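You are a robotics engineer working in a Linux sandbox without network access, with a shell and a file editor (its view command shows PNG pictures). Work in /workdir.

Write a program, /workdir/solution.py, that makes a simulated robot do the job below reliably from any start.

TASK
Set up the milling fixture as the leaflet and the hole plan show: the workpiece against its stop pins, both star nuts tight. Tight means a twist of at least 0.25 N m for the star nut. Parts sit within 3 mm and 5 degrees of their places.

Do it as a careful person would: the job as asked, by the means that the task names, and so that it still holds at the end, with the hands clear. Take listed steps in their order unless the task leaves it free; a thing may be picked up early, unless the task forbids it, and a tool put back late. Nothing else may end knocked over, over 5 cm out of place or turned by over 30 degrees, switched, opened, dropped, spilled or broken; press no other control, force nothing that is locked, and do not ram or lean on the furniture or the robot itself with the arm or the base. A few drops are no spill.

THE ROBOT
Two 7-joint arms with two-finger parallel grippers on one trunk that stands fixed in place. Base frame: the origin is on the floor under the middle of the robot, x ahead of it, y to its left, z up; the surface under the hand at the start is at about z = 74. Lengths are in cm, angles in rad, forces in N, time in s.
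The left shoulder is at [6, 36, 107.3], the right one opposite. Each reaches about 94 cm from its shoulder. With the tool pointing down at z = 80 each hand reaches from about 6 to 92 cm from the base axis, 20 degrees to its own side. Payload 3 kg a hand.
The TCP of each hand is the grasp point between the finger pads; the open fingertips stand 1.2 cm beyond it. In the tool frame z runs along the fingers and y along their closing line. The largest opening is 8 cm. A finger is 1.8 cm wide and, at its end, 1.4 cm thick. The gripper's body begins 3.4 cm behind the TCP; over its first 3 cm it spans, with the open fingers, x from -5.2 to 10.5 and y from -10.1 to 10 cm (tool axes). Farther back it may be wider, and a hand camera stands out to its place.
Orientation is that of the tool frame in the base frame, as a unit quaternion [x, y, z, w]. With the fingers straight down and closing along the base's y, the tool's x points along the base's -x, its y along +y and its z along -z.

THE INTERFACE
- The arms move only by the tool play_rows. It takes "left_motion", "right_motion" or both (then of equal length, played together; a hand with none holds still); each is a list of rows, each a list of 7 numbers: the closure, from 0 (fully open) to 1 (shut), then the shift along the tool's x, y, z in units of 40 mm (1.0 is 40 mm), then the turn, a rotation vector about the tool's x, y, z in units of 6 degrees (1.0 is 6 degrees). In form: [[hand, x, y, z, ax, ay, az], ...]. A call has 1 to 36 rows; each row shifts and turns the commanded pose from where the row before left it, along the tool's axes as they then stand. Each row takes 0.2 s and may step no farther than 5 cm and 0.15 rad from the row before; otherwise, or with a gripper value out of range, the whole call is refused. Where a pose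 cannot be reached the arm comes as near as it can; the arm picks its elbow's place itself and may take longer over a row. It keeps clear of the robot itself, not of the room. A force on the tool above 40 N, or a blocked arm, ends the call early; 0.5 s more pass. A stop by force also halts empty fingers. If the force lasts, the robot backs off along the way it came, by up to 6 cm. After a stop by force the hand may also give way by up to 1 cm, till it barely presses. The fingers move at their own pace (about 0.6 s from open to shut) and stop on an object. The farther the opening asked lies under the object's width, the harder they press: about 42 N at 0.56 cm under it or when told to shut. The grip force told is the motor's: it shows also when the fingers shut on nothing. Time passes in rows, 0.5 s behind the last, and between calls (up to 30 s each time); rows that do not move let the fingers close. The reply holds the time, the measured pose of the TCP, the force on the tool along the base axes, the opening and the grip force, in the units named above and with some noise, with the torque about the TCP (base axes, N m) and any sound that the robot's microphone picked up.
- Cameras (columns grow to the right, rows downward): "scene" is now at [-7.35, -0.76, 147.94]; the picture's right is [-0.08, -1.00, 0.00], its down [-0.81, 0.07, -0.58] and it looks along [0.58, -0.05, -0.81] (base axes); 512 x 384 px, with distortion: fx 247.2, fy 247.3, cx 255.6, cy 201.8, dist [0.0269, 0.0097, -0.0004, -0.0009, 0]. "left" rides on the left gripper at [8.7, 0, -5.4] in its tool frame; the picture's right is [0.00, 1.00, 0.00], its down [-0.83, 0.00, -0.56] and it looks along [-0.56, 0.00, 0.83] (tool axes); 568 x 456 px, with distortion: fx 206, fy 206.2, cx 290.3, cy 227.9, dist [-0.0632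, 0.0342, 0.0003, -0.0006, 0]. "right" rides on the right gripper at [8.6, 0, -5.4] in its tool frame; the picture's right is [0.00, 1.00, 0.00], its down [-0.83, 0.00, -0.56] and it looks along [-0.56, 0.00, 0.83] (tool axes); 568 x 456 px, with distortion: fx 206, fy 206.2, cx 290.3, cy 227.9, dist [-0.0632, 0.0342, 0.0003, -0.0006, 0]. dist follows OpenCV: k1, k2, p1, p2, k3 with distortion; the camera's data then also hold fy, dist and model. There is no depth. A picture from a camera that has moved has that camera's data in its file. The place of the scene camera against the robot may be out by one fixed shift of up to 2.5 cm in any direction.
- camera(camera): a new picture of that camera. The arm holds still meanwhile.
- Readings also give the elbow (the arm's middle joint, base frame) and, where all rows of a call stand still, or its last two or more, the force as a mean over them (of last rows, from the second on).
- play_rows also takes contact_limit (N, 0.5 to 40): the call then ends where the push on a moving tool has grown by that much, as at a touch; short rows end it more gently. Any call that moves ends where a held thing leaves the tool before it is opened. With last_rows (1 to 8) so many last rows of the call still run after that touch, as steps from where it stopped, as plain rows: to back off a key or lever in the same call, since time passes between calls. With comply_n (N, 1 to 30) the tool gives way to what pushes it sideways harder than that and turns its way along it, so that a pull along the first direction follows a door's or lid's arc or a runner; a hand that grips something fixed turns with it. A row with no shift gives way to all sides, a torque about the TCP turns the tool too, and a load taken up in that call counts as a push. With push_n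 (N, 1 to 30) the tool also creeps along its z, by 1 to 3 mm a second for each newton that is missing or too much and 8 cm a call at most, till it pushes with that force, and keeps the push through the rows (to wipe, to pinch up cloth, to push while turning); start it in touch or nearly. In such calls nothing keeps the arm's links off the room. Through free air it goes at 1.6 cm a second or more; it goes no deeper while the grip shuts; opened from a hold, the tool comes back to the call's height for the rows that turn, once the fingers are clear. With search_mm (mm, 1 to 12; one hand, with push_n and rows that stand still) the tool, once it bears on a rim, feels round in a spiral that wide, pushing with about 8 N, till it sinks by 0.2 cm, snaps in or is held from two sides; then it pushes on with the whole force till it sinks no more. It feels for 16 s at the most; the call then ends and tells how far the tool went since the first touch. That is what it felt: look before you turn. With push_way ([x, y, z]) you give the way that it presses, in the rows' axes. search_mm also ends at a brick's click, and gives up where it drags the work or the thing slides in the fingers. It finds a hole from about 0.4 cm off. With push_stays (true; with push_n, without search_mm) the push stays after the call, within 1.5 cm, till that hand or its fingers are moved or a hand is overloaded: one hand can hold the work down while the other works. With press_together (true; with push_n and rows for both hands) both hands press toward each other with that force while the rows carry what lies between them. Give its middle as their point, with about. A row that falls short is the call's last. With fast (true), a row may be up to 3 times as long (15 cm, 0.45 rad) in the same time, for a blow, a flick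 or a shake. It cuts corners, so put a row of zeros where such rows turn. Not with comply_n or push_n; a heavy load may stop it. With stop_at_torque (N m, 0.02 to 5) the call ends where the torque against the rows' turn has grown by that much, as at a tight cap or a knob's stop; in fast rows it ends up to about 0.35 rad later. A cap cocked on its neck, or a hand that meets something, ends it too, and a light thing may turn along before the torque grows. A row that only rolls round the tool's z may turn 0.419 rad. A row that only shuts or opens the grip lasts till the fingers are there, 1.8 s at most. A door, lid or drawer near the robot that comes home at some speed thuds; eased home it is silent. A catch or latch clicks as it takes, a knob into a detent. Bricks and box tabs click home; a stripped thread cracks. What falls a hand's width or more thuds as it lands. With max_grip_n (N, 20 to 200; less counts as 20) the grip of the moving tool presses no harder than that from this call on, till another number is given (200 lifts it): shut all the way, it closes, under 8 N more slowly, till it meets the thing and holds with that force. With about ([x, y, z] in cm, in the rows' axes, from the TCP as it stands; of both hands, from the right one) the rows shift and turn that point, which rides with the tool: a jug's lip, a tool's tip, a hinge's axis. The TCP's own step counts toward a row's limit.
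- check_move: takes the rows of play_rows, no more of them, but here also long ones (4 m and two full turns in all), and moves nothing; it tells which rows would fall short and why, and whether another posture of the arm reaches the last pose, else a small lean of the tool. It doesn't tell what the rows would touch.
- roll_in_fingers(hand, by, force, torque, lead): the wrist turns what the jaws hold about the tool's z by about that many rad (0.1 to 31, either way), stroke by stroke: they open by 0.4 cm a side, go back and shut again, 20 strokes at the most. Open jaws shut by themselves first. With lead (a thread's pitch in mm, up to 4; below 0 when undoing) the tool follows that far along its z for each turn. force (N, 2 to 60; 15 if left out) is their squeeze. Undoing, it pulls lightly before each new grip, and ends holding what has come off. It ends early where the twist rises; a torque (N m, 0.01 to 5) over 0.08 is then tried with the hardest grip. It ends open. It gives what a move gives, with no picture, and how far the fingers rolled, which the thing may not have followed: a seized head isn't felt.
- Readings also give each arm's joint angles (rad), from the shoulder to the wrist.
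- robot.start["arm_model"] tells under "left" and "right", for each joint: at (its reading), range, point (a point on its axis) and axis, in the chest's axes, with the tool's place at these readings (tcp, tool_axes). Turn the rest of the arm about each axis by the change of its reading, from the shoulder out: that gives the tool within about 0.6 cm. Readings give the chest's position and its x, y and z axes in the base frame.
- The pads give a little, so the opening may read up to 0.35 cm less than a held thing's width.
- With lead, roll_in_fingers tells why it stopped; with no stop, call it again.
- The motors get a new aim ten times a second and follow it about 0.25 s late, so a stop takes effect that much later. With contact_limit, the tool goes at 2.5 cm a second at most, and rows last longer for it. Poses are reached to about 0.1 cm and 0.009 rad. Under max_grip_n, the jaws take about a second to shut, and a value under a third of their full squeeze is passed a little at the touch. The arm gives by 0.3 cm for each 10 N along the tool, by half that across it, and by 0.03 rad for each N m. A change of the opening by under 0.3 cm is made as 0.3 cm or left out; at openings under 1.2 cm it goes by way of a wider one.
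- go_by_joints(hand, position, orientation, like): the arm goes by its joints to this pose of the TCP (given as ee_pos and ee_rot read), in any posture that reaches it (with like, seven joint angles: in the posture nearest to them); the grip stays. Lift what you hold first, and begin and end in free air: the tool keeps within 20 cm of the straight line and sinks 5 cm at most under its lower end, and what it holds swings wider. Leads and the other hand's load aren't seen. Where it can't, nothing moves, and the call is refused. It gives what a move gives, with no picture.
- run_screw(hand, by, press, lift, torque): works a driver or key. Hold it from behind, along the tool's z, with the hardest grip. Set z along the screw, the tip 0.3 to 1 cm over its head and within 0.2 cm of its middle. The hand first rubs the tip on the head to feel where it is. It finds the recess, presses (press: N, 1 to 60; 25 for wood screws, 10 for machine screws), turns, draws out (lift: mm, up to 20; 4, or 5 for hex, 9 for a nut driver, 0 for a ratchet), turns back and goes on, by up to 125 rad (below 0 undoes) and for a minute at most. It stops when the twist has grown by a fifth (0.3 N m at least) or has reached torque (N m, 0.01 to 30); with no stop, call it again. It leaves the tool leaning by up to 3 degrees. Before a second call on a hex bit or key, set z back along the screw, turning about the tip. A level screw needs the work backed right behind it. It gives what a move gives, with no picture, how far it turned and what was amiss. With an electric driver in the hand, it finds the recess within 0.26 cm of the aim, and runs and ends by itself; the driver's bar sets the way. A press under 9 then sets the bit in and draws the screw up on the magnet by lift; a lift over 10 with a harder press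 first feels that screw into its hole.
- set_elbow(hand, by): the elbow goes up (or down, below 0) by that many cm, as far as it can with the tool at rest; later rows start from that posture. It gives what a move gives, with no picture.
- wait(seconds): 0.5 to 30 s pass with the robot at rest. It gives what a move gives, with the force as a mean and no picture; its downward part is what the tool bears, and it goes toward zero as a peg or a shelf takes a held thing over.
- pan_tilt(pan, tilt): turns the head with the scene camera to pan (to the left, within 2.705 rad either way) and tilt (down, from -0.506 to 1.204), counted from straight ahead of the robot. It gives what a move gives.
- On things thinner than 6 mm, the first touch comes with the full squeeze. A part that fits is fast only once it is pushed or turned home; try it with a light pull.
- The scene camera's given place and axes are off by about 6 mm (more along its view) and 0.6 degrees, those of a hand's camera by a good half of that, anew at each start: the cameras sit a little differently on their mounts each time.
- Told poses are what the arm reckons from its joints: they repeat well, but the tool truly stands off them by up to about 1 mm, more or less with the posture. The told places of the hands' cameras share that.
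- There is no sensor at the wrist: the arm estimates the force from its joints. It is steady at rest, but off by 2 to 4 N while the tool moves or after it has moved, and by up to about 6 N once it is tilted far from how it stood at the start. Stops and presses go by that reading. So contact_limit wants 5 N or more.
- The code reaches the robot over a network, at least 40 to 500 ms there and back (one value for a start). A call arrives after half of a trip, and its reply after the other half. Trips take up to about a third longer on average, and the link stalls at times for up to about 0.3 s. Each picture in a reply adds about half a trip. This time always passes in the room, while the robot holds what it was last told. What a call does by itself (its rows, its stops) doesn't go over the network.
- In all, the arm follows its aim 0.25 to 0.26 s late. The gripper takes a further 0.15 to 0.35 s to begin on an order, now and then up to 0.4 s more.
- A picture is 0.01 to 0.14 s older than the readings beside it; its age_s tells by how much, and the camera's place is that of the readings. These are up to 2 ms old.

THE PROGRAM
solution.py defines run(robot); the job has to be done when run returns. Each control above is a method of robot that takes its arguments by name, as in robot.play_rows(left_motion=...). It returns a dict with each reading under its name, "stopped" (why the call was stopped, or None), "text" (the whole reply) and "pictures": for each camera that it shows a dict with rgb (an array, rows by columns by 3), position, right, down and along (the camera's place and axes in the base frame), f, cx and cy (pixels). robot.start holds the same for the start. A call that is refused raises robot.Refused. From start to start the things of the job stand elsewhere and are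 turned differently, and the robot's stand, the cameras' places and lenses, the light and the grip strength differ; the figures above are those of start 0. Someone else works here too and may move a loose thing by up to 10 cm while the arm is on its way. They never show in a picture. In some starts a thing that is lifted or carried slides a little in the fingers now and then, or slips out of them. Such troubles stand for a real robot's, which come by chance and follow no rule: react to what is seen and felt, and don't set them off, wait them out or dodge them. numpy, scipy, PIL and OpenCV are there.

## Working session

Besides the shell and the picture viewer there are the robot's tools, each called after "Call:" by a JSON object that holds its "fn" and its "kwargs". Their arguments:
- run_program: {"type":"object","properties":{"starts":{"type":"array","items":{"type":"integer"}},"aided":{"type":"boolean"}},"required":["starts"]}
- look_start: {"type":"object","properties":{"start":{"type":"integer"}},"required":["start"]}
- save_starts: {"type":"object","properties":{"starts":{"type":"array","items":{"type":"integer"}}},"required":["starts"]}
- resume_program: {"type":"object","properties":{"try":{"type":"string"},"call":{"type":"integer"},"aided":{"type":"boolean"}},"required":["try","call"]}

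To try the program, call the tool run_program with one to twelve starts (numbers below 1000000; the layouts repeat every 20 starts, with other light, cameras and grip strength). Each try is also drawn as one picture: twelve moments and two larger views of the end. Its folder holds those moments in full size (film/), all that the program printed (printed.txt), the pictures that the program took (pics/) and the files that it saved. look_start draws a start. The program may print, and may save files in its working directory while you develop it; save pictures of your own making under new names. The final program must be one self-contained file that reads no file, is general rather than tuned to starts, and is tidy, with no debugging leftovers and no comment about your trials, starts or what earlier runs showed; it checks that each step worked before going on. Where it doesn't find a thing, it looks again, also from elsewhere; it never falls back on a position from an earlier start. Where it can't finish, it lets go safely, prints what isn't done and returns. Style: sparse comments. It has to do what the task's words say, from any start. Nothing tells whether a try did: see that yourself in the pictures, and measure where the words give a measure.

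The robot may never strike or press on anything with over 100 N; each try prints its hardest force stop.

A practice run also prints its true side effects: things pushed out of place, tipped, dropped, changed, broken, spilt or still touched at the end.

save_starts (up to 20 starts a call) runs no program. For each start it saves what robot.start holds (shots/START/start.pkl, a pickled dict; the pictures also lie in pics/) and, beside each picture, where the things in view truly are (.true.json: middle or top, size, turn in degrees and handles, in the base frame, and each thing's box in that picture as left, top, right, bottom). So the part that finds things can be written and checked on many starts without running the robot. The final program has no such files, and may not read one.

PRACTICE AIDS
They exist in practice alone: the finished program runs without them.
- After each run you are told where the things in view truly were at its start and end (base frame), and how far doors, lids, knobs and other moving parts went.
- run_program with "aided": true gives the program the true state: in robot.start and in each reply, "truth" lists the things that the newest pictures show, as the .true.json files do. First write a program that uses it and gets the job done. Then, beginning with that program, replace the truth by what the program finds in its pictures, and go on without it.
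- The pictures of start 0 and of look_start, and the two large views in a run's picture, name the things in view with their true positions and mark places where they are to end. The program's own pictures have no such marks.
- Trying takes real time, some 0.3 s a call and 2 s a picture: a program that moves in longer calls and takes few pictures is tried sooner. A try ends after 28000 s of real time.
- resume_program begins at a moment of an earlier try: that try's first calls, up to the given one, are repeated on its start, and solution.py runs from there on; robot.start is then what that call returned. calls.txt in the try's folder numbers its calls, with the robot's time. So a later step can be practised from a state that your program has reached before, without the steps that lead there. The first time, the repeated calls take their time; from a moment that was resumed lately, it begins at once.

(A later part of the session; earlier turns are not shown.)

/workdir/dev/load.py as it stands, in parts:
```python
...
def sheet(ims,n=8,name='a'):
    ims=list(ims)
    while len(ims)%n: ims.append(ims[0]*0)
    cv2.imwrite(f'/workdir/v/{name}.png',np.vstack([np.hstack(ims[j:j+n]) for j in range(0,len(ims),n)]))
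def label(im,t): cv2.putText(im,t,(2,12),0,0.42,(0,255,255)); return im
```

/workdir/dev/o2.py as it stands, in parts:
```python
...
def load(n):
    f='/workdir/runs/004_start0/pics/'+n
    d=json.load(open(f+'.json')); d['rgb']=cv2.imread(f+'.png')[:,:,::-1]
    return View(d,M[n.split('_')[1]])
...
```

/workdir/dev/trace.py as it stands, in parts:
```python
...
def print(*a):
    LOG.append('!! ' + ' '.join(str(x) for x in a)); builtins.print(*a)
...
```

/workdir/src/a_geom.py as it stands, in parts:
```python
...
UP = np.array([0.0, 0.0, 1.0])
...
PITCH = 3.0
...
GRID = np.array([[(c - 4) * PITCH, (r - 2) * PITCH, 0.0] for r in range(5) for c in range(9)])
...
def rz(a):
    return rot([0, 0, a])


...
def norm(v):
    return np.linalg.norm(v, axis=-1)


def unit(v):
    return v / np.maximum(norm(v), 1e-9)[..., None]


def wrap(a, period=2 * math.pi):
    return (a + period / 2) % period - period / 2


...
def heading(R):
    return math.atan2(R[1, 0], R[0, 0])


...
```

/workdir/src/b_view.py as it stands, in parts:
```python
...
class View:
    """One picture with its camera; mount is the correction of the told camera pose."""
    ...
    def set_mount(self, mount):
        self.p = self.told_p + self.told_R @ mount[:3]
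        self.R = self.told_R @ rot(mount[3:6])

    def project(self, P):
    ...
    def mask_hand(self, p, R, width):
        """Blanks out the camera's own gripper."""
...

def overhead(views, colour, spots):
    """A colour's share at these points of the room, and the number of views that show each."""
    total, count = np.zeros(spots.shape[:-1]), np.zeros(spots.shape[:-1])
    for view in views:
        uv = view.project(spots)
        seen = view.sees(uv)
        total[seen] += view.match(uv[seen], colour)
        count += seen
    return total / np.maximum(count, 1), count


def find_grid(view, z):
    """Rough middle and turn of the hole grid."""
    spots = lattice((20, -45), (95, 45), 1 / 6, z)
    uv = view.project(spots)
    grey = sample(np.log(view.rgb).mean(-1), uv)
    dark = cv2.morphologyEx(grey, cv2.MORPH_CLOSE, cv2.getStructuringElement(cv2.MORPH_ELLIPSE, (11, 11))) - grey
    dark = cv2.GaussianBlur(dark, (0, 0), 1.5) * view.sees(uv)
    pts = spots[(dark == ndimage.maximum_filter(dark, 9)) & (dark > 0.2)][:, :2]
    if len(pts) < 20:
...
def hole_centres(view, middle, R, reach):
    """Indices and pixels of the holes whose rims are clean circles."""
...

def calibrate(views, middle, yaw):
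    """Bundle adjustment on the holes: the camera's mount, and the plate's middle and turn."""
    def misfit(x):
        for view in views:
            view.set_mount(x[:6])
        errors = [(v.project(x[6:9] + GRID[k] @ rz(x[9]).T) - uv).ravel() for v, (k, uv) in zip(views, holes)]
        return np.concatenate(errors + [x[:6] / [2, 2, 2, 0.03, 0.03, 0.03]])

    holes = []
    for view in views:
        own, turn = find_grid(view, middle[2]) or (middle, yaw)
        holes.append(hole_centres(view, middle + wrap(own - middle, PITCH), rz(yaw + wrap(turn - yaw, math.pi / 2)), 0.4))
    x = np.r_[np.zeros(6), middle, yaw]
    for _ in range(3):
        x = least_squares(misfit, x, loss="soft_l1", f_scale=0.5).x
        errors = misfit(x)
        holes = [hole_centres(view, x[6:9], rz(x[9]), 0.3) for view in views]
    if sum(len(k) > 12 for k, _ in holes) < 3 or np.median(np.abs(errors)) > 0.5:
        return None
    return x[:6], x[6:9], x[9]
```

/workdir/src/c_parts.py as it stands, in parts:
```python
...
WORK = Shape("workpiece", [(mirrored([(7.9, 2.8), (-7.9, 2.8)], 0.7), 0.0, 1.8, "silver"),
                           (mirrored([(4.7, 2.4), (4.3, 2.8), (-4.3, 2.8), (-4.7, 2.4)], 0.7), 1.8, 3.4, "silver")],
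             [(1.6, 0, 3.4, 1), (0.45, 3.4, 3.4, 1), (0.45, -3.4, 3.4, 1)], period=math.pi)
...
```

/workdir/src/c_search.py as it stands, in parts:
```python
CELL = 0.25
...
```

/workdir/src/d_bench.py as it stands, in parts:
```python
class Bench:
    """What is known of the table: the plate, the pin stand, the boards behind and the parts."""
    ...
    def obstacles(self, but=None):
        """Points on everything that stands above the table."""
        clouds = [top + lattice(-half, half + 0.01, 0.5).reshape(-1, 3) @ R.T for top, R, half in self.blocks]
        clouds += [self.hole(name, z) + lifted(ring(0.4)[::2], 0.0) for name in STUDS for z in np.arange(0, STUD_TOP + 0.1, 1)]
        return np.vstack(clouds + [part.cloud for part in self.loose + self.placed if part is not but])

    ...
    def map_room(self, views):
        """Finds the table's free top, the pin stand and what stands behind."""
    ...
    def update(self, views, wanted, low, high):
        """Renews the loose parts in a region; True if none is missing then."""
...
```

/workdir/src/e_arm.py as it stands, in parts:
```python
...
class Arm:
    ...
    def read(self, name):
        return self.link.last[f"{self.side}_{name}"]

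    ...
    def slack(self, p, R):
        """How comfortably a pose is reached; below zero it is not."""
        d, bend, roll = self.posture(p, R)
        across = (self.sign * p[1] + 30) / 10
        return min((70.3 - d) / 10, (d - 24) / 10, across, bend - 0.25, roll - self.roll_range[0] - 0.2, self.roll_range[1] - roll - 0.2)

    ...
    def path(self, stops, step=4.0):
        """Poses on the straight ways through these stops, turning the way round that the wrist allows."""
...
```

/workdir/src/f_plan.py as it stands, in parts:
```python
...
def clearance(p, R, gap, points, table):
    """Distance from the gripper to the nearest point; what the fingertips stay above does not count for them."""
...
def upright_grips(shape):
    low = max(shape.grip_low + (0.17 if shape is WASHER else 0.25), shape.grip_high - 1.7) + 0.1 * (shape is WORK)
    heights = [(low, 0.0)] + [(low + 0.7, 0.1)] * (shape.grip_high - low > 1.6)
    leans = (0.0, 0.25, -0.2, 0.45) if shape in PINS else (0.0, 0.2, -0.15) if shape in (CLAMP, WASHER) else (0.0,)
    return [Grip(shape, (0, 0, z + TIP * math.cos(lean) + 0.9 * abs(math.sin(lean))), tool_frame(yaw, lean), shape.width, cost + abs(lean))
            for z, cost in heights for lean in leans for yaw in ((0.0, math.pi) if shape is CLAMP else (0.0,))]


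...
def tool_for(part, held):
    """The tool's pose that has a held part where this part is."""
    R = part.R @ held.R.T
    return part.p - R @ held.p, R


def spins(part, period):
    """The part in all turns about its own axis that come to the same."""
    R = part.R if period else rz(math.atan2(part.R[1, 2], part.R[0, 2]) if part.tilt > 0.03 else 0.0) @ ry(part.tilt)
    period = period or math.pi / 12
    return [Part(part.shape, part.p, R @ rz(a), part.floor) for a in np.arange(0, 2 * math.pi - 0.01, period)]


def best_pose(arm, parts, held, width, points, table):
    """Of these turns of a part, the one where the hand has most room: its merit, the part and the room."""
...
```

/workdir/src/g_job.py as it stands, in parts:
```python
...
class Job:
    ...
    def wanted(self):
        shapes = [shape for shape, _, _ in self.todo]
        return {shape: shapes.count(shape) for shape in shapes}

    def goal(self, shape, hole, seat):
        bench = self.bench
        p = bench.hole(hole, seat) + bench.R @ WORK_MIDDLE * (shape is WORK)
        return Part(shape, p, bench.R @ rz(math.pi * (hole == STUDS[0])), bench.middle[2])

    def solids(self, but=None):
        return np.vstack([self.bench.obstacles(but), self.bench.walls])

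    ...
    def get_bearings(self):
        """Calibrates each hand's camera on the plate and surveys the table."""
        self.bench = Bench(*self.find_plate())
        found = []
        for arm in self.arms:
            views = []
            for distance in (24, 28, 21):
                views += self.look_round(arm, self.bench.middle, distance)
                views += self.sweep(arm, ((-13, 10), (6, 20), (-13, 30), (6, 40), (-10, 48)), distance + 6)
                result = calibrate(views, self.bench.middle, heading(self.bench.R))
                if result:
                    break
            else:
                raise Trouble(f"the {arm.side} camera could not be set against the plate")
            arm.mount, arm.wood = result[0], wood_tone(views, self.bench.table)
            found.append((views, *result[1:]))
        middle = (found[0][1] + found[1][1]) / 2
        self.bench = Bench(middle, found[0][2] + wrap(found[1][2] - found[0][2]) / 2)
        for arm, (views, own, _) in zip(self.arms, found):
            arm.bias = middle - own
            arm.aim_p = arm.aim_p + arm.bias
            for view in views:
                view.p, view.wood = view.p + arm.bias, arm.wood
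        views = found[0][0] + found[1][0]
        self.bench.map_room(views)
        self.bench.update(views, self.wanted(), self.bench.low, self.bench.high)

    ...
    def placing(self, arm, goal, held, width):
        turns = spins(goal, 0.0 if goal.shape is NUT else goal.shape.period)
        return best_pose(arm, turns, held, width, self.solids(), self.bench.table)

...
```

```bash
cd /workdir && cat dev/trace.py dev/load.py dev/t11.py; ls runs/010_start8 runs/010_start2; head -c 6000 runs/010_start8/log.txt
```

```text
import builtins, pickle, traceback, time as _t
LOG = []; SHOTS = []; JOB = []
def print(*a):
    LOG.append('!! ' + ' '.join(str(x) for x in a)); builtins.print(*a)
def log(*a):
    t = JOB[0].link.last['time'] if JOB else 0
    LOG.append(f'{t:6.1f} ' + ' '.join(fmt(x) for x in a))
def fmt(x):
    if isinstance(x, Part): return f'<{x.shape.name} {fmt(x.p)} t{math.degrees(x.tilt):.0f} h{math.degrees(heading(x.R)):.0f} s{x.score:.2f}{"r" * x.resting}>'
    if isinstance(x, Arm): return x.side
    if isinstance(x, Grip): return f'grip({fmt(x.held.p)} c{x.cost:.2f} {x.upright})'
    if isinstance(x, View): return f'#{getattr(x, "n", "")}'
    if isinstance(x, np.ndarray):
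        if x.shape == (3, 3): return f'R(y{math.degrees(heading(x @ DOWN)):.0f} l{math.degrees(math.acos(np.clip(-x[2, 2], -1, 1))):.0f})'
        return '[' + ' '.join(f'{v:.2f}' for v in x.ravel()[:10]) + ']'
    if isinstance(x, (float, np.floating)): return f'{x:.2f}'
    if isinstance(x, (list, tuple)): return '(' + ' '.join(fmt(v) for v in x) + ')'
    if isinstance(x, dict): return '{' + ' '.join(f'{getattr(k, "name", k)}:{fmt(v)}' for k, v in x.items()) + '}'
    return str(x)
def traced(cls, name, before=False, after=None):
    f = getattr(cls, name)
    def g(self, *a, **k):
        if before: log('>', name, *a)
        r = f(self, *a, **k)
        if after: log(' ', name, *after(self, r, a))
        return r
    setattr(cls, name, g)
_init = Job.__init__
def __init(self, robot): _init(self, robot); JOB.append(self)
Job.__init__ = __init
_look = Arm.look
def __look(self):
    v = _look(self); v.n = len(SHOTS)
    SHOTS.append(dict(side=self.side, mount=self.mount, bias=self.bias, wood=self.wood, p=self.p, R=self.R, width=self.read('width'), told=v.told_p, time=self.link.last['time']))
    return v
Arm.look = __look
_call = Link.call
NCALL = [0]
def __call(self, name, **k):
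    r = _call(self, name, **k); side = k.get('hand') or ('left' if 'left_motion' in k else 'right')
    extra = [f'{a[:70]}:{str(b)[:90]}' for a, b in r.items() if a not in self.robot.start and 'joints allow' not in a and 'mean' not in a and 'stopped in row' not in a]
    if r['stopped'] or extra or name != 'play_rows' or 'push_n' in k:
        log('    ', name, side, {a: b for a, b in k.items() if 'motion' not in a and a != 'hand'}, r[side + '_ee_pos'], r[side + '_wrist_force'], 'w', r[side + '_width'], (r['stopped'] or '')[:60], *extra)
    return r
Link.call = __call
for n in ('install', 'pick', 'hand_over', 'set_down', 'hunt', 'survey', 'run_down'): traced(Job, n, True)
traced(Job, 'lower', True, lambda s, r, a: [a[0].held.out_of(a[0].p, a[0].R), a[0].R, 'q', a[0].read('joint angles')])
traced(Job, 'deliver', False, lambda s, r, a: [r, getattr(s, 'checked', None)])
traced(Job, 'get_bearings', False, lambda s, r, a: [s.bench.middle] + [[x.mount, x.bias, x.wood] for x in s.arms])
traced(Bench, 'track', False, lambda s, r, a: [a[1], r])
traced(Bench, 'drift', False, lambda s, r, a: [a[0], r])
traced(Bench, 'update', False, lambda s, r, a: [a[0], r] + ['\n          ' + fmt(q) for q in s.loose])
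traced(Arm, 'shut_on', False, lambda s, r, a: [s.R, s.held_width, s.held, s.held_look])
_seen = Arm.follow_slide
def __seen(self, view):
    h, b = self.held, self.held_look; n = self.seen_held(view, b); _seen(self, view)
    log('  slide', view, n.centre - b.centre, math.degrees(rotvec(n.R @ b.R.T)[1]), n.score, *(['SLID', self.held.centre - h.centre, math.degrees(rotvec(self.held.R @ h.R.T)[1]), self.held_look.score] if self.held is not h else []))
Arm.follow_slide = __seen
_run = run
def run(robot):
    try: _run(robot)
    except Exception: LOG.append(traceback.format_exc()); builtins.print(traceback.format_exc()[-600:])
    finally:
        log('END cpu', _t.process_time())
        open('log.txt', 'w').write('\n'.join(LOG))
        b = JOB[0].bench
        pickle.dump(dict(shots=SHOTS, middle=b and b.middle, yaw=b and heading(b.R)), open('shots.pkl', 'wb'))
import pickle,sys,os,glob,time
src=''.join(open(f).read() for f in sorted(glob.glob('/workdir/src/*.py')))
exec(compile(src,'src','exec'))
np.set_printoptions(precision=2,suppress=True,linewidth=200)
def mk(d,mount,wood=None):
    v=View(d['pic'],mount); h=d['hand']; r=d['read']
    v.tool=(np.array(r[h+'_ee_pos'],float),Rotation.from_quat(r[h+'_ee_rot']).as_matrix()); v.width=r[h+'_width']
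    v.mask_hand(*v.tool,v.width)
    if wood is not None: v.wood=wood
    v.tag=d['tag']; v.hand=h; v.truth=d.get('truth')
    return v
def survey(path):
    D=pickle.load(open(path,'rb')); out=[]; cache=path+'.cal'
    C=pickle.load(open(cache,'rb')) if os.path.exists(cache) else {}
    for h in ('right','left'):
        ds=[d for d in D if d['hand']==h and d['tag'] in('cal','survey')]
        if h not in C:
            V=[mk(d,np.zeros(6)) for d in ds]
            m,c,y=calibrate(V[:8],*find_grid(V[0],76.2)); C[h]=(m,c,y,wood_tone(V,74))
        m,c,y,w=C[h]
        out+=[mk(d,m,w) for d in ds]
    pickle.dump(C,open(cache,'wb'))
    T={}
    for d in D:
        for t in d.get('truth') or []: T[tuple(t['centre'])]=t
    return out,C,list(T.values())
KIND={'rest pad':PAD,'stop pin':STOP,'heel post':HEEL,'tool setter':SETTER,'datum ball':BALL,'thick washer':WASHER,'star nut':NUT,'strap clamp':CLAMP,'aluminium workpiece':WORK}
def true_part(t):
    sh=KIND[t['name']]; R=rz(math.radians(t['yaw'])); c=np.array(t['centre'],float)
    p=np.array([c[0],c[1],t['foot_top_z'][0]])
    if sh is CLAMP: p=p+R@[-0.3,0,0]
    return Part(sh,p,R)
def crop(v,parts,half=None,size=200):
    c=v.project(parts[0].centre); half=half or (parts[0].shape.radius+1.6)*206/norm(parts[0].centre-v.p)
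    k=size/2/half; M=np.array([[k,0,size/2-k*c[0]],[0,k,size/2-k*c[1]]])
    im=cv2.warpAffine((v.rgb-8).astype(np.uint8)[...,::-1],M,(size,size),flags=cv2.INTER_CUBIC)
    for q in parts:
        for uv in q.edges(v)[1]: cv2.circle(im,tuple(((uv*k+M[:,2])*16).astype(int)),14,(255,0,255),-1,cv2.LINE_AA,4)
    return np.ascontiguousarray(im[::-1,::-1])
def sheet(ims,n=8,name='a'):
    ims=list(ims)
    while len(ims)%n: ims.append(ims[0]*0)
    cv2.imwrite(f'/workdir/v/{name}.png',np.vstack([np.hstack(ims[j:j+n]) for j in range(0,len(ims),n)]))
def label(im,t): cv2.putText(im,t,(2,12),0,0.42,(0,255,255)); return im
exec(open('/workdir/dev/load.py').read())
ALL={PAD:3,STOP:3,HEEL:2,SETTER:1,BALL:1,WASHER:2,NUT:2,CLAMP:2,WORK:1}
ims=[];maps=[]
for path in sys.argv[1:]:
    V,C,T=survey(path)
    mid=(C['left'][1]+C['right'][1])/2
    for v in V: v.p=v.p+mid-C[v.hand][1]
    B=Bench(mid,C['left'][2]); t=time.time(); B.map_room(V); t1=time.time()
    f=B.search(V,ALL,B.low,B.high,[B.table],True)+B.search(V,{STOP:2},B.low,B.high,[B.table+.5],False); B.merge(f,ALL)
    print(path,round(t1-t,1),round(time.time()-t1,1),len(f),len(B.loose),B.blocks[1:] and B.blocks[1][2])
    for q in B.loose:
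        ts=[t for t in T if KIND.get(t['name']) is q.shape]
        t=min(ts,key=lambda t:norm(np.array(t['centre'])-q.centre)); c=q.p+q.R@[0.3*(q.shape is CLAMP),0,q.shape.height/2]
        print('  ',q.shape.name,round(q.score,2),c-t['centre'],round(math.degrees(q.tilt)),t['tilt'])
        ims.append(label(crop(q.shown_in(V)[0],[q],size=100),f'{q.score:.2f}'))
    print('  rest',[(q.shape.name,round(q.score,2),round(math.degrees(q.tilt))) for q in f if not any(w.shape is q.shape and norm(w.centre-q.centre)<.5 and abs(w.tilt-q.tilt)<.5 for w in B.loose)])
    im=np.dstack([B.top*200]*3).astype(np.uint8)
    for P,c in [(B.walls,(0,0,255))]+[(q.cloud,(255,0,0)) for q in B.loose]+[(b[0]+corners([*-b[2],0],[*b[2],0])@b[1].T,(0,255,0)) for b in B.blocks]:
        k=((P[:,:2]-B.low)/CELL).astype(int); ok=(k>=0).all(1)&(k<im.shape[:2]).all(1); im[k[ok,0],k[ok,1]]=c
    maps.append(im[::-1,::-1][:248])
sheet(ims,17); sheet(maps,3,'b')
a=cv2.imread('/workdir/v/a.png');b=cv2.imread('/workdir/v/b.png');w=max(a.shape[1],b.shape[1])
cv2.imwrite('/workdir/v/a.png',np.vstack([np.pad(x,((0,0),(0,w-x.shape[1]),(0,0))) for x in (a,b)]))
runs/010_start2:
calls.txt
film
film.png
log.txt
pics
printed.txt
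shots.pkl
solution.py

runs/010_start8:
calls.txt
film
film.png
log.txt
pics
printed.txt
shots.pkl
solution.py
  52.3   update (#0 #1 #2 #3 #4 #5 #6 #7 #8 #9 #10 #11 #12 #13 #14 #15 #16 #17) False 
          <strap clamp [46.06 -53.32 78.88] t0 h-106 s0.67r> 
          <workpiece [30.72 -31.07 78.92] t0 h61 s0.56r> 
          <rest pad [52.63 38.45 78.88] t0 h-2 s0.69r> 
          <heel post [27.95 26.20 78.90] t0 h-2 s0.61r> 
          <stop pin [27.71 35.96 78.89] t0 h-1 s0.58r> 
          <star nut [44.35 -30.65 78.88] t0 h8 s0.49r> 
          <tool setter [57.28 34.49 78.90] t0 h4 s0.49r> 
          <star nut [57.81 -35.36 78.87] t0 h36 s0.44r> 
          <strap clamp [67.93 -68.00 78.88] t0 h-180 s0.32r> 
          <stop pin [65.29 23.95 79.56] t2 h0 s0.41> 
          <washer [27.26 -6.29 78.88] t0 h-2 s0.31r> 
          <rest pad [71.64 -66.37 79.52] t4 h-1 s0.32> 
          <rest pad [72.28 -67.03 78.87] t4 h-1 s0.31> 
          <stop pin [65.90 22.22 78.88] t0 h-1 s0.29r>
  52.3   get_bearings [42.46 -1.42 81.08] ([-0.23 3.31 -9.27 0.00 -0.00 -0.00] [0.04 1.40 -4.83] [4.95 0.09 -0.27]) ([0.17 0.43 0.04 -0.00 0.00 0.00] [-0.04 -1.40 4.83] [5.00 0.07 -0.23])
  52.3 > install <rest pad [42.45 4.58 79.58] t0 h-90 s0.00>
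  52.3 > pick left <rest pad [52.63 38.45 78.88] t0 h-2 s0.69r> grip([-0.78 0.00 3.04] c0.25 True) <rest pad [52.63 38.45 78.88] t0 h0 s0.00> 1.29
  84.2   track (#18) <rest pad [52.72 38.48 78.88] t0 h-1 s0.75r>
  88.9   track (#18 #19) <rest pad [52.74 38.49 78.88] t0 h-2 s0.74r>
  90.3   shut_on R(y-0 l14) 1.68 <rest pad [-0.78 -0.00 2.93] t166 h180 s0.00> <rest pad [-0.92 0.04 2.96] t164 h180 s0.64>
  90.3 > lower left <rest pad [42.45 4.58 79.58] t0 h-60 s0.00> 1.50 True
  93.5   slide #21 [0.01 -0.02 0.03] -0.04 0.77
  93.5   drift #21 [0.02 -0.00 0.03]
  97.7   slide #22 [-0.20 0.00 0.13] 4.42 0.44
  97.7   drift #22 [0.04 -0.00 0.02]
 101.2      play_rows left {contact_limit:7.00} (42.55 5.96 78.27) (-0.10 -0.50 1.80) w 1.68 stopped in row 8 (left hand): the force on the tool changed 
 110.5      play_rows left {push_n:8.00 search_mm:3.50 push_way:(-0.25 -0.00 0.97)} (42.49 5.87 77.75) (3.50 0.70 2.60) w 1.68 stopped in row 2 (left hand): it sank and bears again, or is the left tool went since the first touch:[-0.07, -0.02, -0.07]
 110.5   lower <rest pad [42.49 4.43 79.54] t0 h-63 s0.00> R(y-63 l14) q (0.16 0.52 0.51 2.27 -0.57 0.71 0.04)
 114.3   drift #23 [0.03 0.00 0.01]
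 114.3   deliver True <rest pad [42.47 4.55 79.59] t0 h-60 s0.79>
 114.3 > install <rest pad [39.46 -1.42 79.58] t0 h-90 s0.00>
 114.3 > pick right <rest pad [71.64 -66.37 79.52] t4 h-1 s0.32> grip([0.00 0.00 2.95] c0.00 True) <rest pad [71.64 -66.37 79.52] t4 h-51 s0.00> 0.28
 121.7      play_rows right {} (65.21 -65.44 96.32) (-5.20 -2.30 2.70) w 8.01 stopped in row 12 (right hand): the force on the tool passed stops so far:1, the hardest at 40 N
!! the right arm did not get through; trying again
 122.5      play_rows right {} (65.21 -65.46 96.33) (-6.40 -1.10 2.50) w 8.01  stops so far:1, the hardest at 40 N
 122.5 > hunt right [65.25 -64.04 91.49]
 125.1      play_rows right {} (64.03 -69.68 98.88) (-0.40 1.70 0.70) w 8.01  stops so far:1, the hardest at 40 N
 127.8      play_rows right {} (62.62 -65.76 97.98) (-0.40 0.50 0.20) w 8.01 stopped in row 10 (right hand): the force on the tool passed stops so far:2, the hardest at 40 N
!! Stopped: the right arm did not get through. Not done: rest pad B5, rest pad C7, stop pin B2, stop pin D3, stop pin D7, workpiece C5, heel post C1, heel post C9, strap clamp C2, strap clamp C8, washer C2, washer C8, star nut C2, star nut C8, tool setter A8, datum ball E1
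 131.0      play_rows right {} (30.00 -53.21 106.49) (-0.80 0.20 0.40) w 8.01  stops so far:2, the hardest at 40 N
 131.0 END cpu 37.99
```

View /workdir/start0/pics/000_scene.png

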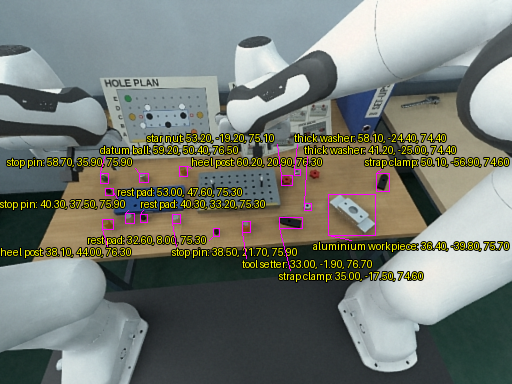

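```bash
cd /workdir && ls runs/010_start8/pics | head -8; cat runs/010_start8/pics/001_right.json | head -50; ls runs/010_start8/pics | wc -l; ls runs/010_start2/pics | wc -l; grep -v '^          ' runs/010_start2/log.txt | cut -c1-220 | sed -n 1,3p;  grep -n 'install <workpiece' -B25 -A22 runs/010_start2/log.txt | cut -c1-200
```

```text
000_left.json
000_left.png
000_right.json
000_right.png
000_scene.json
000_scene.png
003_right.json
003_right.png
56
526
  56.5   update (#0 #1 #2 #3 #4 #5 #6 #7 #8 #9 #10 #11 #12 #13 #14 #15 #16 #17) True 
  56.5   get_bearings [55.40 -0.07 76.16] ([0.38 0.11 -0.56 -0.00 0.00 0.01] [0.02 0.03 0.06] [4.99 0.10 -0.25]) ([0.26 0.04 0.28 -0.01 0.00 -0.00] [-0.02 -0.03 -0.06] [5.04 0.09 -0.25])
  56.5 > install <rest pad [55.40 5.93 74.66] t0 h-90 s0.00>
97-          <strap clamp [54.43 -30.12 73.95] t0 h73 s0.77r> 
98-          <workpiece [42.48 -30.65 73.94] t0 h72 s0.67r> 
99-          <strap clamp [65.99 -43.27 73.95] t0 h-50 s0.73r> 
100-          <washer [61.91 -19.99 73.97] t0 h-1 s0.85r> 
101-          <washer [38.84 -18.45 73.98] t0 h2 s0.83r> 
102-          <tool setter [41.10 5.03 73.95] t0 h-4 s0.72r> 
103-          <star nut [55.58 -42.12 73.94] t0 h51 s0.63r> 
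104-          <star nut [68.11 -30.04 73.96] t0 h-4 s0.62r> 
105-          <heel post [44.16 44.37 74.00] t0 h2 s0.67r> 
106-          <heel post [43.81 22.97 73.96] t0 h-6 s0.65r> 
107-          <datum ball [68.72 13.53 73.96] t0 h-3 s0.61r> 
108-          <stop pin [37.05 22.24 73.94] t0 h1 s0.49r>
109- 225.5 > pick left <stop pin [37.05 22.24 73.94] t0 h1 s0.49r> grip([0.71 0.00 3.48] c0.20 True) <stop pin [37.05 22.24 73.94] t0 h150 s0.00> 2.62
110- 231.2   track (#54) <stop pin [36.97 22.28 73.94] t0 h1 s0.52r>
111- 236.2   track (#54 #55) <stop pin [36.99 22.33 73.98] t0 h1 s0.55r>
112- 237.6   shut_on R(y150 l11) 2.03 <stop pin [0.75 0.00 3.50] t169 h180 s0.00> <stop pin [0.98 0.02 3.34] t165 h180 s0.00>
113- 237.6 > lower left <stop pin [58.40 -6.06 74.66] t0 h180 s0.00> 1.50 True
114- 240.7   slide #57 [-0.06 0.04 -0.04] -0.15 0.00
115- 240.7   drift #57 [-0.05 -0.02 0.03]
116- 244.9   slide #58 [0.03 0.02 -0.23] -6.52 0.21
117- 244.9   drift #58 [-0.03 -0.01 0.01]
118- 249.4      play_rows left {contact_limit:7.00} (58.32 -6.03 78.29) (0.20 0.30 -0.90) w 2.03 stopped in row 10 (left hand): the force on the tool changed
119- 249.4   lower <stop pin [58.35 -6.06 74.66] t0 h-180 s0.00> R(y180 l11) q (0.27 0.92 0.47 1.52 -0.32 0.95 -2.33)
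120- 252.7   drift #59 [-0.01 0.01 0.01]
121- 252.7   deliver True <stop pin [58.37 -6.09 74.67] t0 h180 s0.37>
122: 252.7 > install <workpiece [54.55 -0.02 77.36] t0 h-90 s0.00>
123- 252.7 > survey 22
124- 306.4   update (#60 #61 #62 #63 #64 #65 #66 #67 #68 #69 #70 #71 #72 #73 #74 #75 #76 #77 #78 #79) True 
125-          <workpiece [42.49 -30.63 73.96] t0 h72 s0.76r> 
126-          <strap clamp [54.46 -30.11 73.97] t0 h73 s0.73r> 
127-          <strap clamp [66.00 -43.25 73.98] t0 h-50 s0.70r> 
128-          <washer [38.85 -18.40 73.99] t0 h1 s0.88r> 
129-          <washer [61.91 -19.96 73.96] t0 h-2 s0.79r> 
130-          <tool setter [41.08 5.20 74.01] t0 h-12 s0.73r> 
131-          <star nut [55.62 -42.10 73.95] t0 h51 s0.67r> 
132-          <star nut [68.11 -30.01 73.97] t0 h-4 s0.66r> 
133-          <heel post [44.21 44.40 74.12] t1 h-2 s0.70> 
134-          <heel post [43.78 23.02 74.01] t0 h-8 s0.65r> 
135-          <datum ball [68.71 13.53 73.97] t0 h5 s0.61r>
136- 306.4 > survey 25
137- 369.8   update (#80 #81 #82 #83 #84 #85 #86 #87 #88 #89 #90 #91 #92 #93 #94 #95 #96 #97 #98 #99) True 
138-          <workpiece [42.49 -30.66 73.95] t0 h72 s0.74r> 
139-          <strap clamp [54.46 -30.10 73.96] t0 h73 s0.76r> 
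140-          <strap clamp [66.02 -43.27 73.94] t0 h-50 s0.74r> 
141-          <washer [38.85 -18.43 74.00] t0 h0 s0.85r> 
142-          <washer [61.91 -19.96 73.95] t0 h1 s0.82r> 
143-          <star nut [68.13 -30.01 73.94] t0 h-4 s0.69r> 
144-          <tool setter [41.07 5.18 74.00] t0 h3 s0.69r> cat: runs/010_start8/pics/001_right.json: No such file or directory
```

```bash
cd /workdir && ls runs/010_start8/pics; cat runs/010_start8/pics/003_right.json; cat >> dev/load.py <<'EOF'
import json
from PIL import Image
def run_views(run,raw=False):
    S=pickle.load(open(f'/workdir/runs/{run}/shots.pkl','rb')); V=[]
    fs=[f for f in sorted(glob.glob(f'/workdir/runs/{run}/pics/*.json'),key=lambda f:int(os.path.basename(f).split('_')[0])) if not os.path.basename(f).startswith('000') and 'scene' not in f]
    J=[(f,json.load(open(f))) for f in fs]; k=0
    class L(list):
        def __getitem__(s,i):
            if isinstance(i,slice): return [s[j] for j in range(*i.indices(len(s)))]
            x=list.__getitem__(s,i)
            if isinstance(x,tuple): x=make(*x); s[i]=x
            return x
    def make(n,s,f,j):
        pic=dict(j); pic['rgb']=np.array(Image.open(f[:-5]+'.png').convert('RGB')); pic['position']=np.array(j['position'])+s['bias']
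        v=View(pic,s['mount']); v.wood=s['wood']; v.mask_hand(s['p'],s['R'],s['width']); v.n=n; v.side=s['side']; v.tool=(s['p'],s['R']); v.width=s['width']; v.file=f; v.shot=s
        return v
    out=L()
    for n,s in enumerate(S['shots']):
        while norm(np.array(J[k][1]['position'])+s['bias']-s['told'])>0.03 or s['side'] not in J[k][0]: k+=1
        out.append((n,s,*J[k])); k+=1
    return out,S
def pic(v,marks=(),k=1.0):
    im=np.ascontiguousarray((v.rgb-8).astype(np.uint8)[...,::-1])
    for uv in marks: cv2.circle(im,tuple(int(round(x)) for x in uv),2,(255,0,255),-1)
    return label(cv2.resize(np.ascontiguousarray(im[::-1,::-1]),None,fx=k,fy=k,interpolation=cv2.INTER_AREA),f'#{getattr(v,"n","")}')
EOF
cat > dev/t12.py <<'EOF'
exec(open('/workdir/dev/load.py').read())
V,S=run_views('010_start8')
st=pickle.load(open('shots/8/start.pkl','rb'))
g=find_grid(View(st['pictures']['scene']),76.2); print(g)
ims=[]
for v in V[:18]:
    o=find_grid(v,76.2); print(v.n,v.side,v.p,o)
    ims.append(pic(v,v.project(o[0]+GRID@rz(o[1]).T) if o else (),0.55))
sheet(ims[:9],3)
EOF
python3 dev/t12.py
```

```text
000_left.json
000_left.png
000_right.json
000_right.png
000_scene.json
000_scene.png
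003_right.json
003_right.png
006_right.json
006_right.png
008_right.json
008_right.png
011_right.json
011_right.png
014_right.json
014_right.png
016_right.json
016_right.png
018_right.json
018_right.png
021_right.json
021_right.png
023_right.json
023_right.png
027_left.json
027_left.png
029_left.json
029_left.png
032_left.json
032_left.png
034_left.json
034_left.png
037_left.json
037_left.png
039_left.json
039_left.png
041_left.json
041_left.png
044_left.json
044_left.png
046_left.json
046_left.png
049_left.json
049_left.png
053_left.json
053_left.png
056_left.json
056_left.png
058_left.json
058_left.png
061_left.json
061_left.png
069_left.json
069_left.png
076_right.json
076_right.png
{"position": [41.22, 0.39, 99.98], "right": [0.6067, 0.7949, -0.0033], "down": [0.76, -0.5787, 0.2958], "along": [0.2332, -0.182, -0.9552], "f": 206.0, "cx": 290.3, "cy": 227.9, "fy": 206.2, "dist": [-0.0632, 0.0342, 0.0003, -0.0006, 0], "model": "radial", "age_s": 0.032}(array([43.19, -1.27, 76.2 ]), np.float64(-1.5706686368450562))
0 right [41.22  0.39 99.98] (array([45.17,  0.65, 76.2 ]), np.float64(-1.5705572271572619))
1 right [46.61  1.93 99.64] (array([45.02, -0.02, 76.2 ]), np.float64(-1.5662479139100514))
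2 right [ 42.04 -10.47  98.27] (array([45.24, -0.35, 76.2 ]), np.float64(-1.573560853108642))
3 right [ 45.26  -2.32 100.01] (array([45.83, -0.19, 76.2 ]), np.float64(-1.5712250731373558))
4 right [ 27.22 -11.15 103.9 ] (array([44.99,  0.32, 76.2 ]), np.float64(-1.5655888172110348))
5 right [ 46.19 -21.19 103.72] (array([45.  ,  0.33, 76.2 ]), np.float64(-1.5698091581388365))
6 right [ 26.99 -31.19 103.68] (array([45.  ,  0.34, 76.2 ]), np.float64(-1.5715679452577822))
7 right [ 46.15 -41.19 103.76] None
8 right [ 30.06 -49.17 103.75] None
9 left [ 41.13  -2.65 100.02] (array([45.17, -0.49, 76.2 ]), np.float64(-1.5702290860357024))
10 left [46.5  -4.48 99.69] (array([44.99,  0.21, 76.2 ]), np.float64(-1.570643252352042))
11 left [42.33  8.08 98.26] (array([45.18,  0.5 , 76.2 ]), np.float64(-1.5726085750629206))
12 left [ 45.34  -0.14 100.07] (array([45.83,  0.39, 76.2 ]), np.float64(-1.5707963267948966))
13 left [ 27.06   8.82 103.83] (array([44.92, -0.16, 76.2 ]), np.float64(-1.565478653392697))
14 left [ 46.15  18.8  103.79] (array([45.  , -0.27, 76.2 ]), np.float64(-1.5705698386844045))
15 left [ 27.02  28.77 103.87] (array([45.04, -0.19, 76.2 ]), np.float64(-1.5778468373257741))
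16 left [ 46.16  38.72 103.77] None
17 left [ 30.08  46.73 103.85] None
```

```bash
cd /workdir && python3 - <<'EOF'
s=open('src/b_view.py').read()
old=s[s.index('def calibrate('):]
new='''def calibrate(views, z):
    """Bundle adjustment on the holes: the camera's mount, and the plate's middle and turn."""
    def misfit(x):
        for view in views:
            view.set_mount(x[:6])
        errors = [(v.project(x[6:9] + GRID[k] @ rz(x[9]).T) - uv).ravel() for v, (k, uv) in zip(views, holes)]
        return np.concatenate(errors + [x[:6] / [2, 2, 2, 0.03, 0.03, 0.03]])

    for view in views:
        view.set_mount(np.zeros(6))
    grids = [find_grid(view, z) for view in views]
    found = [grid for grid in grids if grid]
    if len(found) < 3:
        return None
    middle, yaw = min(found, key=lambda a: sum(norm(a[0] - b[0]) + 5 * abs(wrap(a[1] - b[1])) for b in found))
    holes = []
    for view, grid in zip(views, grids):
        own, turn = grid or (middle, yaw)
        holes.append(hole_centres(view, middle + wrap(own - middle, PITCH), rz(yaw + wrap(turn - yaw, math.pi / 2)), 0.4))
    x = np.r_[np.zeros(6), middle, yaw]
    for _ in range(3):
        x = least_squares(misfit, x, loss="soft_l1", f_scale=0.5).x
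        errors = misfit(x)
        holes = [hole_centres(view, x[6:9], rz(x[9]), 0.3) for view in views]
    if sum(len(k) > 12 for k, _ in holes) < 3 or np.median(np.abs(errors)) > 0.5 or norm(x[:3]) > 2.0:
        return None
    return x[:6], x[6:9], x[9]
'''
s=s.replace(old,new)
a=s.index('def overhead('); b=s.index('def find_grid(')
s=s[:a]+s[b:]
open('src/b_view.py','w').write(s)
s=open('src/g_job.py').read()
s=s.replace("calibrate(views, self.bench.middle, heading(self.bench.R))","calibrate(views, self.bench.middle[2])")
open('src/g_job.py','w').write(s)
s=open('dev/load.py').read()
s=s.replace("calibrate(V[:8],*find_grid(V[0],76.2))","calibrate(V[:8],76.2)")
s+='''
class FakeRobot:
    class Refused(Exception): pass
    def __init__(s,n=0): s.start=pickle.load(open(f'/workdir/shots/{n}/start.pkl','rb'))
'''
open('dev/load.py','w').write(s)
EOF
cat > dev/t12.py <<'EOF'
exec(open('/workdir/dev/load.py').read())
V,S=run_views('010_start8')
print(calibrate(V[:9],76.2)); print(calibrate(V[9:18],76.2))
V,S=run_views('010_start2')
J=Job(FakeRobot(2)); B=J.bench=Bench(S['middle'],S['yaw'])
for i in range(6): B.placed.append(J.goal(*J.todo.pop(0)))
W=V[60:80]; B.map_room(W); B.update(W,J.wanted(),B.low,B.high)
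part=[q for q in B.loose if q.shape is WORK][0]; goal=J.goal(*J.todo[0])
for arm in J.arms:
    for g in upright_grips(WORK):
        print(arm.side,g.held.p,best_pose(arm,spins(part,WORK.period),g.held,g.width,J.solids(part),B.table)[::2],J.placing(arm,goal,g.held,g.width)[::2])
        for t in spins(part,WORK.period):
            p,R=tool_for(t,g.held); print('   ',p,arm.slack(p,R),clearance(p,R,g.width+.7,J.solids(part),B.table),clearance(p,R,g.width+.7,B.walls,B.table))
im=np.dstack([B.top*200]*3).astype(np.uint8)
for P,c in [(B.walls,(0,0,255)),(B.obstacles(),(255,0,0))]:
    k=((P[:,:2]-B.low)/CELL).astype(int); ok=(k>=0).all(1)&(k<im.shape[:2]).all(1); im[k[ok,0],k[ok,1]]=c
cv2.imwrite('v/a.png',cv2.resize(im[::-1,::-1],None,fx=2,fy=2))
EOF
python3 dev/t12.py
```

```text
(array([-0.17,  0.43,  0.04, -0.  , -0.  ,  0.  ]), array([45.47,  0.16, 76.28]), np.float64(-1.569332629867643))
(array([ 0.17,  0.43,  0.04, -0.  ,  0.  ,  0.  ]), array([45.5 , -0.02, 76.26]), np.float64(-1.5705993983770383))
right [0.   0.   1.55] (-1.0, 0.0) (np.float64(0.8207095609449807), np.float64(1.4500000000000002))
    [ 42.49 -30.63  75.51] -0.2107555626489502 2.139886274123924 2.139886274123924
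    [ 42.49 -30.63  75.51] -0.2107555626489502 2.139886274123924 2.139886274123924
left [0.   0.   1.55] (-1.0, 0.0) (np.float64(0.8206172217553259), np.float64(1.4500000000000002))
    [ 42.49 -30.63  75.51] -0.4466409903329754 2.139886274123924 2.139886274123924
    [ 42.49 -30.63  75.51] -0.06311163240593523 2.139886274123924 2.139886274123924
```

View /workdir/v/a.png

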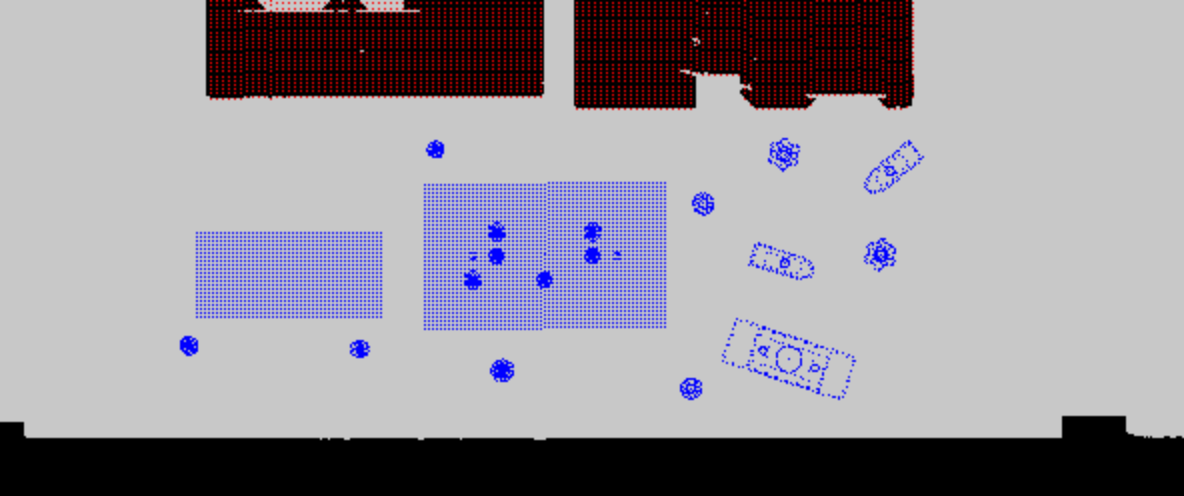

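```bash
cd /workdir && python3 - <<'EOF'
import pickle,numpy as np
np.set_printoptions(precision=2,suppress=True,linewidth=200)
st=pickle.load(open('shots/2/start.pkl','rb'))
for k,v in st['arm_model']['right'].items(): print(k,v)
print([k for k in st])
D=pickle.load(open('runs/008_start0/data.pkl','rb'))
for d in D:
    if 'shut' in d['tag'] or 'down' in d['tag']:
        h=d['hand']; r=d['read']; print(d['tag'],h,np.array(r[h+'_ee_pos']),np.array(r[h+'_joint angles']),r[h+'_elbow'])
EOF
grep -h ' lower <' runs/010_start2/log.txt | cut -c1-200
```

```text
at [0.16808, 0.03875, 0.08762, 2.26107, -0.00454, 0.8423, 0.25848]
range [[-2.86234, 2.86234], [-1.72788, 1.72788], [-2.86234, 2.86234], [0.10472, 3.03687], [-2.86234, 2.86234], [-0.57596, 3.12414], [-3.64774, 2.07694]]
point [[6.0, -36.0, 0.0], [6.0, -36.0, 0.0], [7.21, -35.79, 31.58], [15.19, -33.71, 31.26], [48.2, -25.02, 11.83], [48.2, -25.02, 11.83], [56.7, -22.77, 1.13]]
axis [[0.0, 0.0, 1.0], [-0.1673, 0.9859, 0.0], [0.0383, 0.0065, 0.9992], [-0.2528, 0.9675, 0.0034], [0.7211, 0.1907, -0.6661], [-0.2558, 0.9667, 0.0], [-0.0005, -0.0001, -1.0]]
slides [False, False, False, False, False, False, False]
tcp [56.69, -22.77, -8.87]
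tool_axes [[-1.0, -0.0001, 0.0005], [-0.0002, 1.0, -0.0001], [-0.0005, -0.0001, -1.0]]
['stopped', 'text', 'time', 'left_ee_pos', 'left_ee_rot', 'left_wrist_force', 'left_torque', 'left_width', 'left_grip_force', 'left_joint angles', 'left_elbow', 'right_ee_pos', 'right_ee_rot', 'right_wrist_force', 'right_torque', 'right_width', 'right_grip_force', 'right_joint angles', 'right_elbow', 'chest position', 'chest axes', 'head pan, tilt', 'pictures', 'arm_model']
pad shut left [32.59  8.04 76.83] [ 0.45  0.33  0.23  2.7  -0.56  0.14  1.23] [21.32, 26.5, 134.51]
pad down left [50.48  5.9  77.41] [ 0.17  0.57  0.38  2.22 -0.49  0.43 -0.63] [28.6, 29.11, 129.8]
pad shut left [53.02 47.66 77.04] [-0.28  0.49  0.04  2.24 -0.14  0.66 -0.11] [27.4, 41.71, 131.29]
pad down left [50.42 -6.12 77.76] [0.41 0.69 0.32 1.96 0.1  0.53 1.47] [29.0, 23.2, 126.71]
stop shut left [40.27 37.52 77.57] [-0.17  0.23  0.06  2.85 -0.29  0.05 -1.4 ] [21.21, 38.18, 136.11]
stop down left [47.53  8.92 78.25] [ 0.16  0.46  0.36  2.37 -0.45  0.37 -1.7 ] [26.3, 29.89, 132.09]
pad shut left [40.32 33.28 76.86] [-0.01  0.26  0.03  2.84 -0.2   0.04  0.23] [22.2, 35.8, 135.7]
pad down left [47.46 -0.13 77.56] [ 0.33  0.58  0.35  2.17 -0.44  0.45  0.23] [27.59, 25.7, 129.51]
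stop shut left [38.48 21.67 77.5 ] [ 0.19  0.26  0.13  2.81 -0.37  0.09  0.69] [21.4, 32.0, 135.81]
stop down left [53.46  5.89 79.5 ] [ 0.19  0.55  0.35  2.15 -0.38  0.5   0.83] [28.19, 28.89, 130.18]
stop shut left [58.69 35.88 77.47] [-0.26  0.52  0.23  2.26 -0.3   0.39  0.21] [28.31, 40.11, 130.8]
stop down left [53.46 -6.12 79.47] [ 0.36  0.71  0.37  1.85 -0.41  0.65  0.99] [29.71, 23.7, 126.19]
work shut right [ 36.37 -39.75  76.71] [-0.02  0.24  0.07  2.92  0.62 -0.03 -1.15] [21.7, -35.82, 136.01]
work down right [49.51 -0.25 80.08] [ 0.87  0.51 -0.17  2.15  0.18  0.5  -1.01] [21.6, -19.6, 130.9]
heel shut left [38.18 44.05 77.91] [-0.27  0.2   0.01  2.9  -0.04  0.04 -0.22] [19.9, 39.7, 136.61]
heel down left [50.48 11.86 78.63] [ 0.23  0.45  0.23  2.35 -0.28  0.37 -0.87] [26.0, 29.4, 132.31]
heel shut left [60.25 20.91 78.  ] [ 0.26  0.55  0.01  2.15 -0.02  0.44  0.28] [28.79, 29.82, 129.89]
heel down left [ 50.5  -12.22  80.  ] [ 0.53  0.74  0.32  1.77 -0.34  0.69 -0.54] [28.12, 20.11, 125.4]
clamp shut right [ 35.05 -17.28  75.39] [ 0.68  0.33  0.    2.81  0.43 -0.   -0.99] [20.11, -24.59, 134.5]
clamp down right [50.54 -9.01 83.48] [ 0.98  0.37 -0.41  2.32  0.31  0.5  -1.25] [19.0, -22.39, 133.99]
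clamp shut right [ 50.37 -57.13  75.34] [-0.05  0.54 -0.31  2.35  0.53  0.31 -3.39] [28.79, -39.7, 130.39]
clamp down right [50.6   8.95 83.36] [ 1.    0.6  -0.22  1.89  0.19  0.68 -0.9 ] [20.69, -16.42, 128.9]
washer shut right [ 41.16 -24.97  75.33] [ 0.57  0.36 -0.12  2.72  0.61  0.07 -1.06] [22.49, -26.58, 133.89]
washer down right [50.63 -9.03 83.48] [ 1.    0.38 -0.43  2.31  0.31  0.5  -0.18] [18.9, -22.2, 134.01]
washer shut right [ 58.17 -24.43  75.28] [ 0.56  0.6  -0.29  2.21  0.46  0.38 -1.01] [27.89, -24.9, 128.79]
washer down right [50.7   9.03 83.45] [ 1.12  0.62 -0.34  1.88  0.31  0.7   0.1 ] [19.3, -15.1, 128.49]
nut shut right [ 55.37 -30.82  75.89] [ 0.49  0.53 -0.31  2.34  0.5   0.33 -0.97] [27.28, -27.5, 130.6]
nut down right [50.5  -9.01 83.94] [ 0.96  0.35 -0.39  2.32  0.28  0.51 -0.15] [18.89, -22.98, 134.3]
  98.5   lower <rest pad [55.45 5.93 74.68] t0 h-60 s0.00> R(y-60 l14) q (0.13 0.72 0.46 1.89 -0.55 0.89 -0.11)
 121.0   lower <rest pad [52.44 -0.08 74.70] t0 h-75 s0.00> R(y-75 l0) q (0.13 0.70 0.51 2.02 -0.61 0.58 -0.25)
 145.6   lower <rest pad [55.45 -6.04 74.79] t0 h60 s0.00> R(y60 l15) q (0.24 0.80 0.45 1.82 -0.11 0.57 1.70)
 174.0   lower <stop pin [52.42 8.96 74.82] t0 h-0 s0.00> R(y-0 l0) q (0.01 0.55 0.46 2.22 -0.53 0.48 0.90)
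 200.0   lower <stop pin [58.46 5.96 74.68] t0 h-0 s0.00> R(y-0 l14) q (-0.02 0.81 0.56 1.78 -0.37 0.91 0.70)
 249.4   lower <stop pin [58.35 -6.06 74.66] t0 h-180 s0.00> R(y180 l11) q (0.27 0.92 0.47 1.52 -0.32 0.95 -2.33)
```

```bash
cd /workdir && cat > dev/t13.py <<'EOF'
exec(open('/workdir/dev/load.py').read())
def posture(self,p,R,k):
    z = R[:, 2]
    out = p - 20.7 * z - self.shoulder
    ahead = unit(out * [1, 1, 0])
    n = outward_ = unit(np.cross(np.cross(z, ahead) + 0*UP, z))
    for _ in range(4):
        wrist = out - 8.8 * n
        d = norm(wrist)
        e = wrist / d
        drop = math.acos(np.clip((d * d + 39.28 ** 2 - 32.66 ** 2) / (2 * d * 39.28), -1, 1)) + 0.21
        fore = e * math.cos(drop) - unit(UP - e * e[2]) * math.sin(drop)
        across = fore - z * (fore @ z)
        n = unit(across + outward_ * max(k - across @ outward_, 0))
    roll = self.sign * math.atan2(-n @ R[:, 1], -n @ R[:, 0])
    middle = sum(self.roll_range) / 2
    return d, math.atan2(fore @ n, fore @ z), middle + wrap(roll - middle)
J=Job(FakeRobot(0)); A={a.side:a for a in J.arms}
print(J.arms[1].roll_range)
rows=[]
for path in ['008_start0','006_start1','006_start3','007_start0']:
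  for d in pickle.load(open(f'runs/{path}/data.pkl','rb')):
    h=d['hand']; r=d['read']; p=np.array(r[h+'_ee_pos']); R=Rotation.from_quat(r[h+'_ee_rot']).as_matrix(); q=r[h+'_joint angles']
    o=A[h].posture(p,R)
    rows.append([q[5],q[6],o[1],wrap(o[2]-q[6])]+[x for k in (0.2,0.5) for n in [posture(A[h],p,R,k)] for x in (n[1]-q[5],wrap(n[2]-q[6]))])
rows=np.array(rows); print(rows[np.argsort(rows[:,0])][::9]); print(np.abs(rows).mean(0),np.abs(rows).max(0))
EOF
python3 dev/t13.py
```

```text
[-3.64774, 2.07694]Traceback (most recent call last):
  File "/workdir/dev/t13.py", line 23, in <module>
    h=d['hand']; r=d['read']; p=np.array(r[h+'_ee_pos']); R=Rotation.from_quat(r[h+'_ee_rot']).as_matrix(); q=r[h+'_joint angles']
                   ~^^^^^^^^
KeyError: 'read'
```

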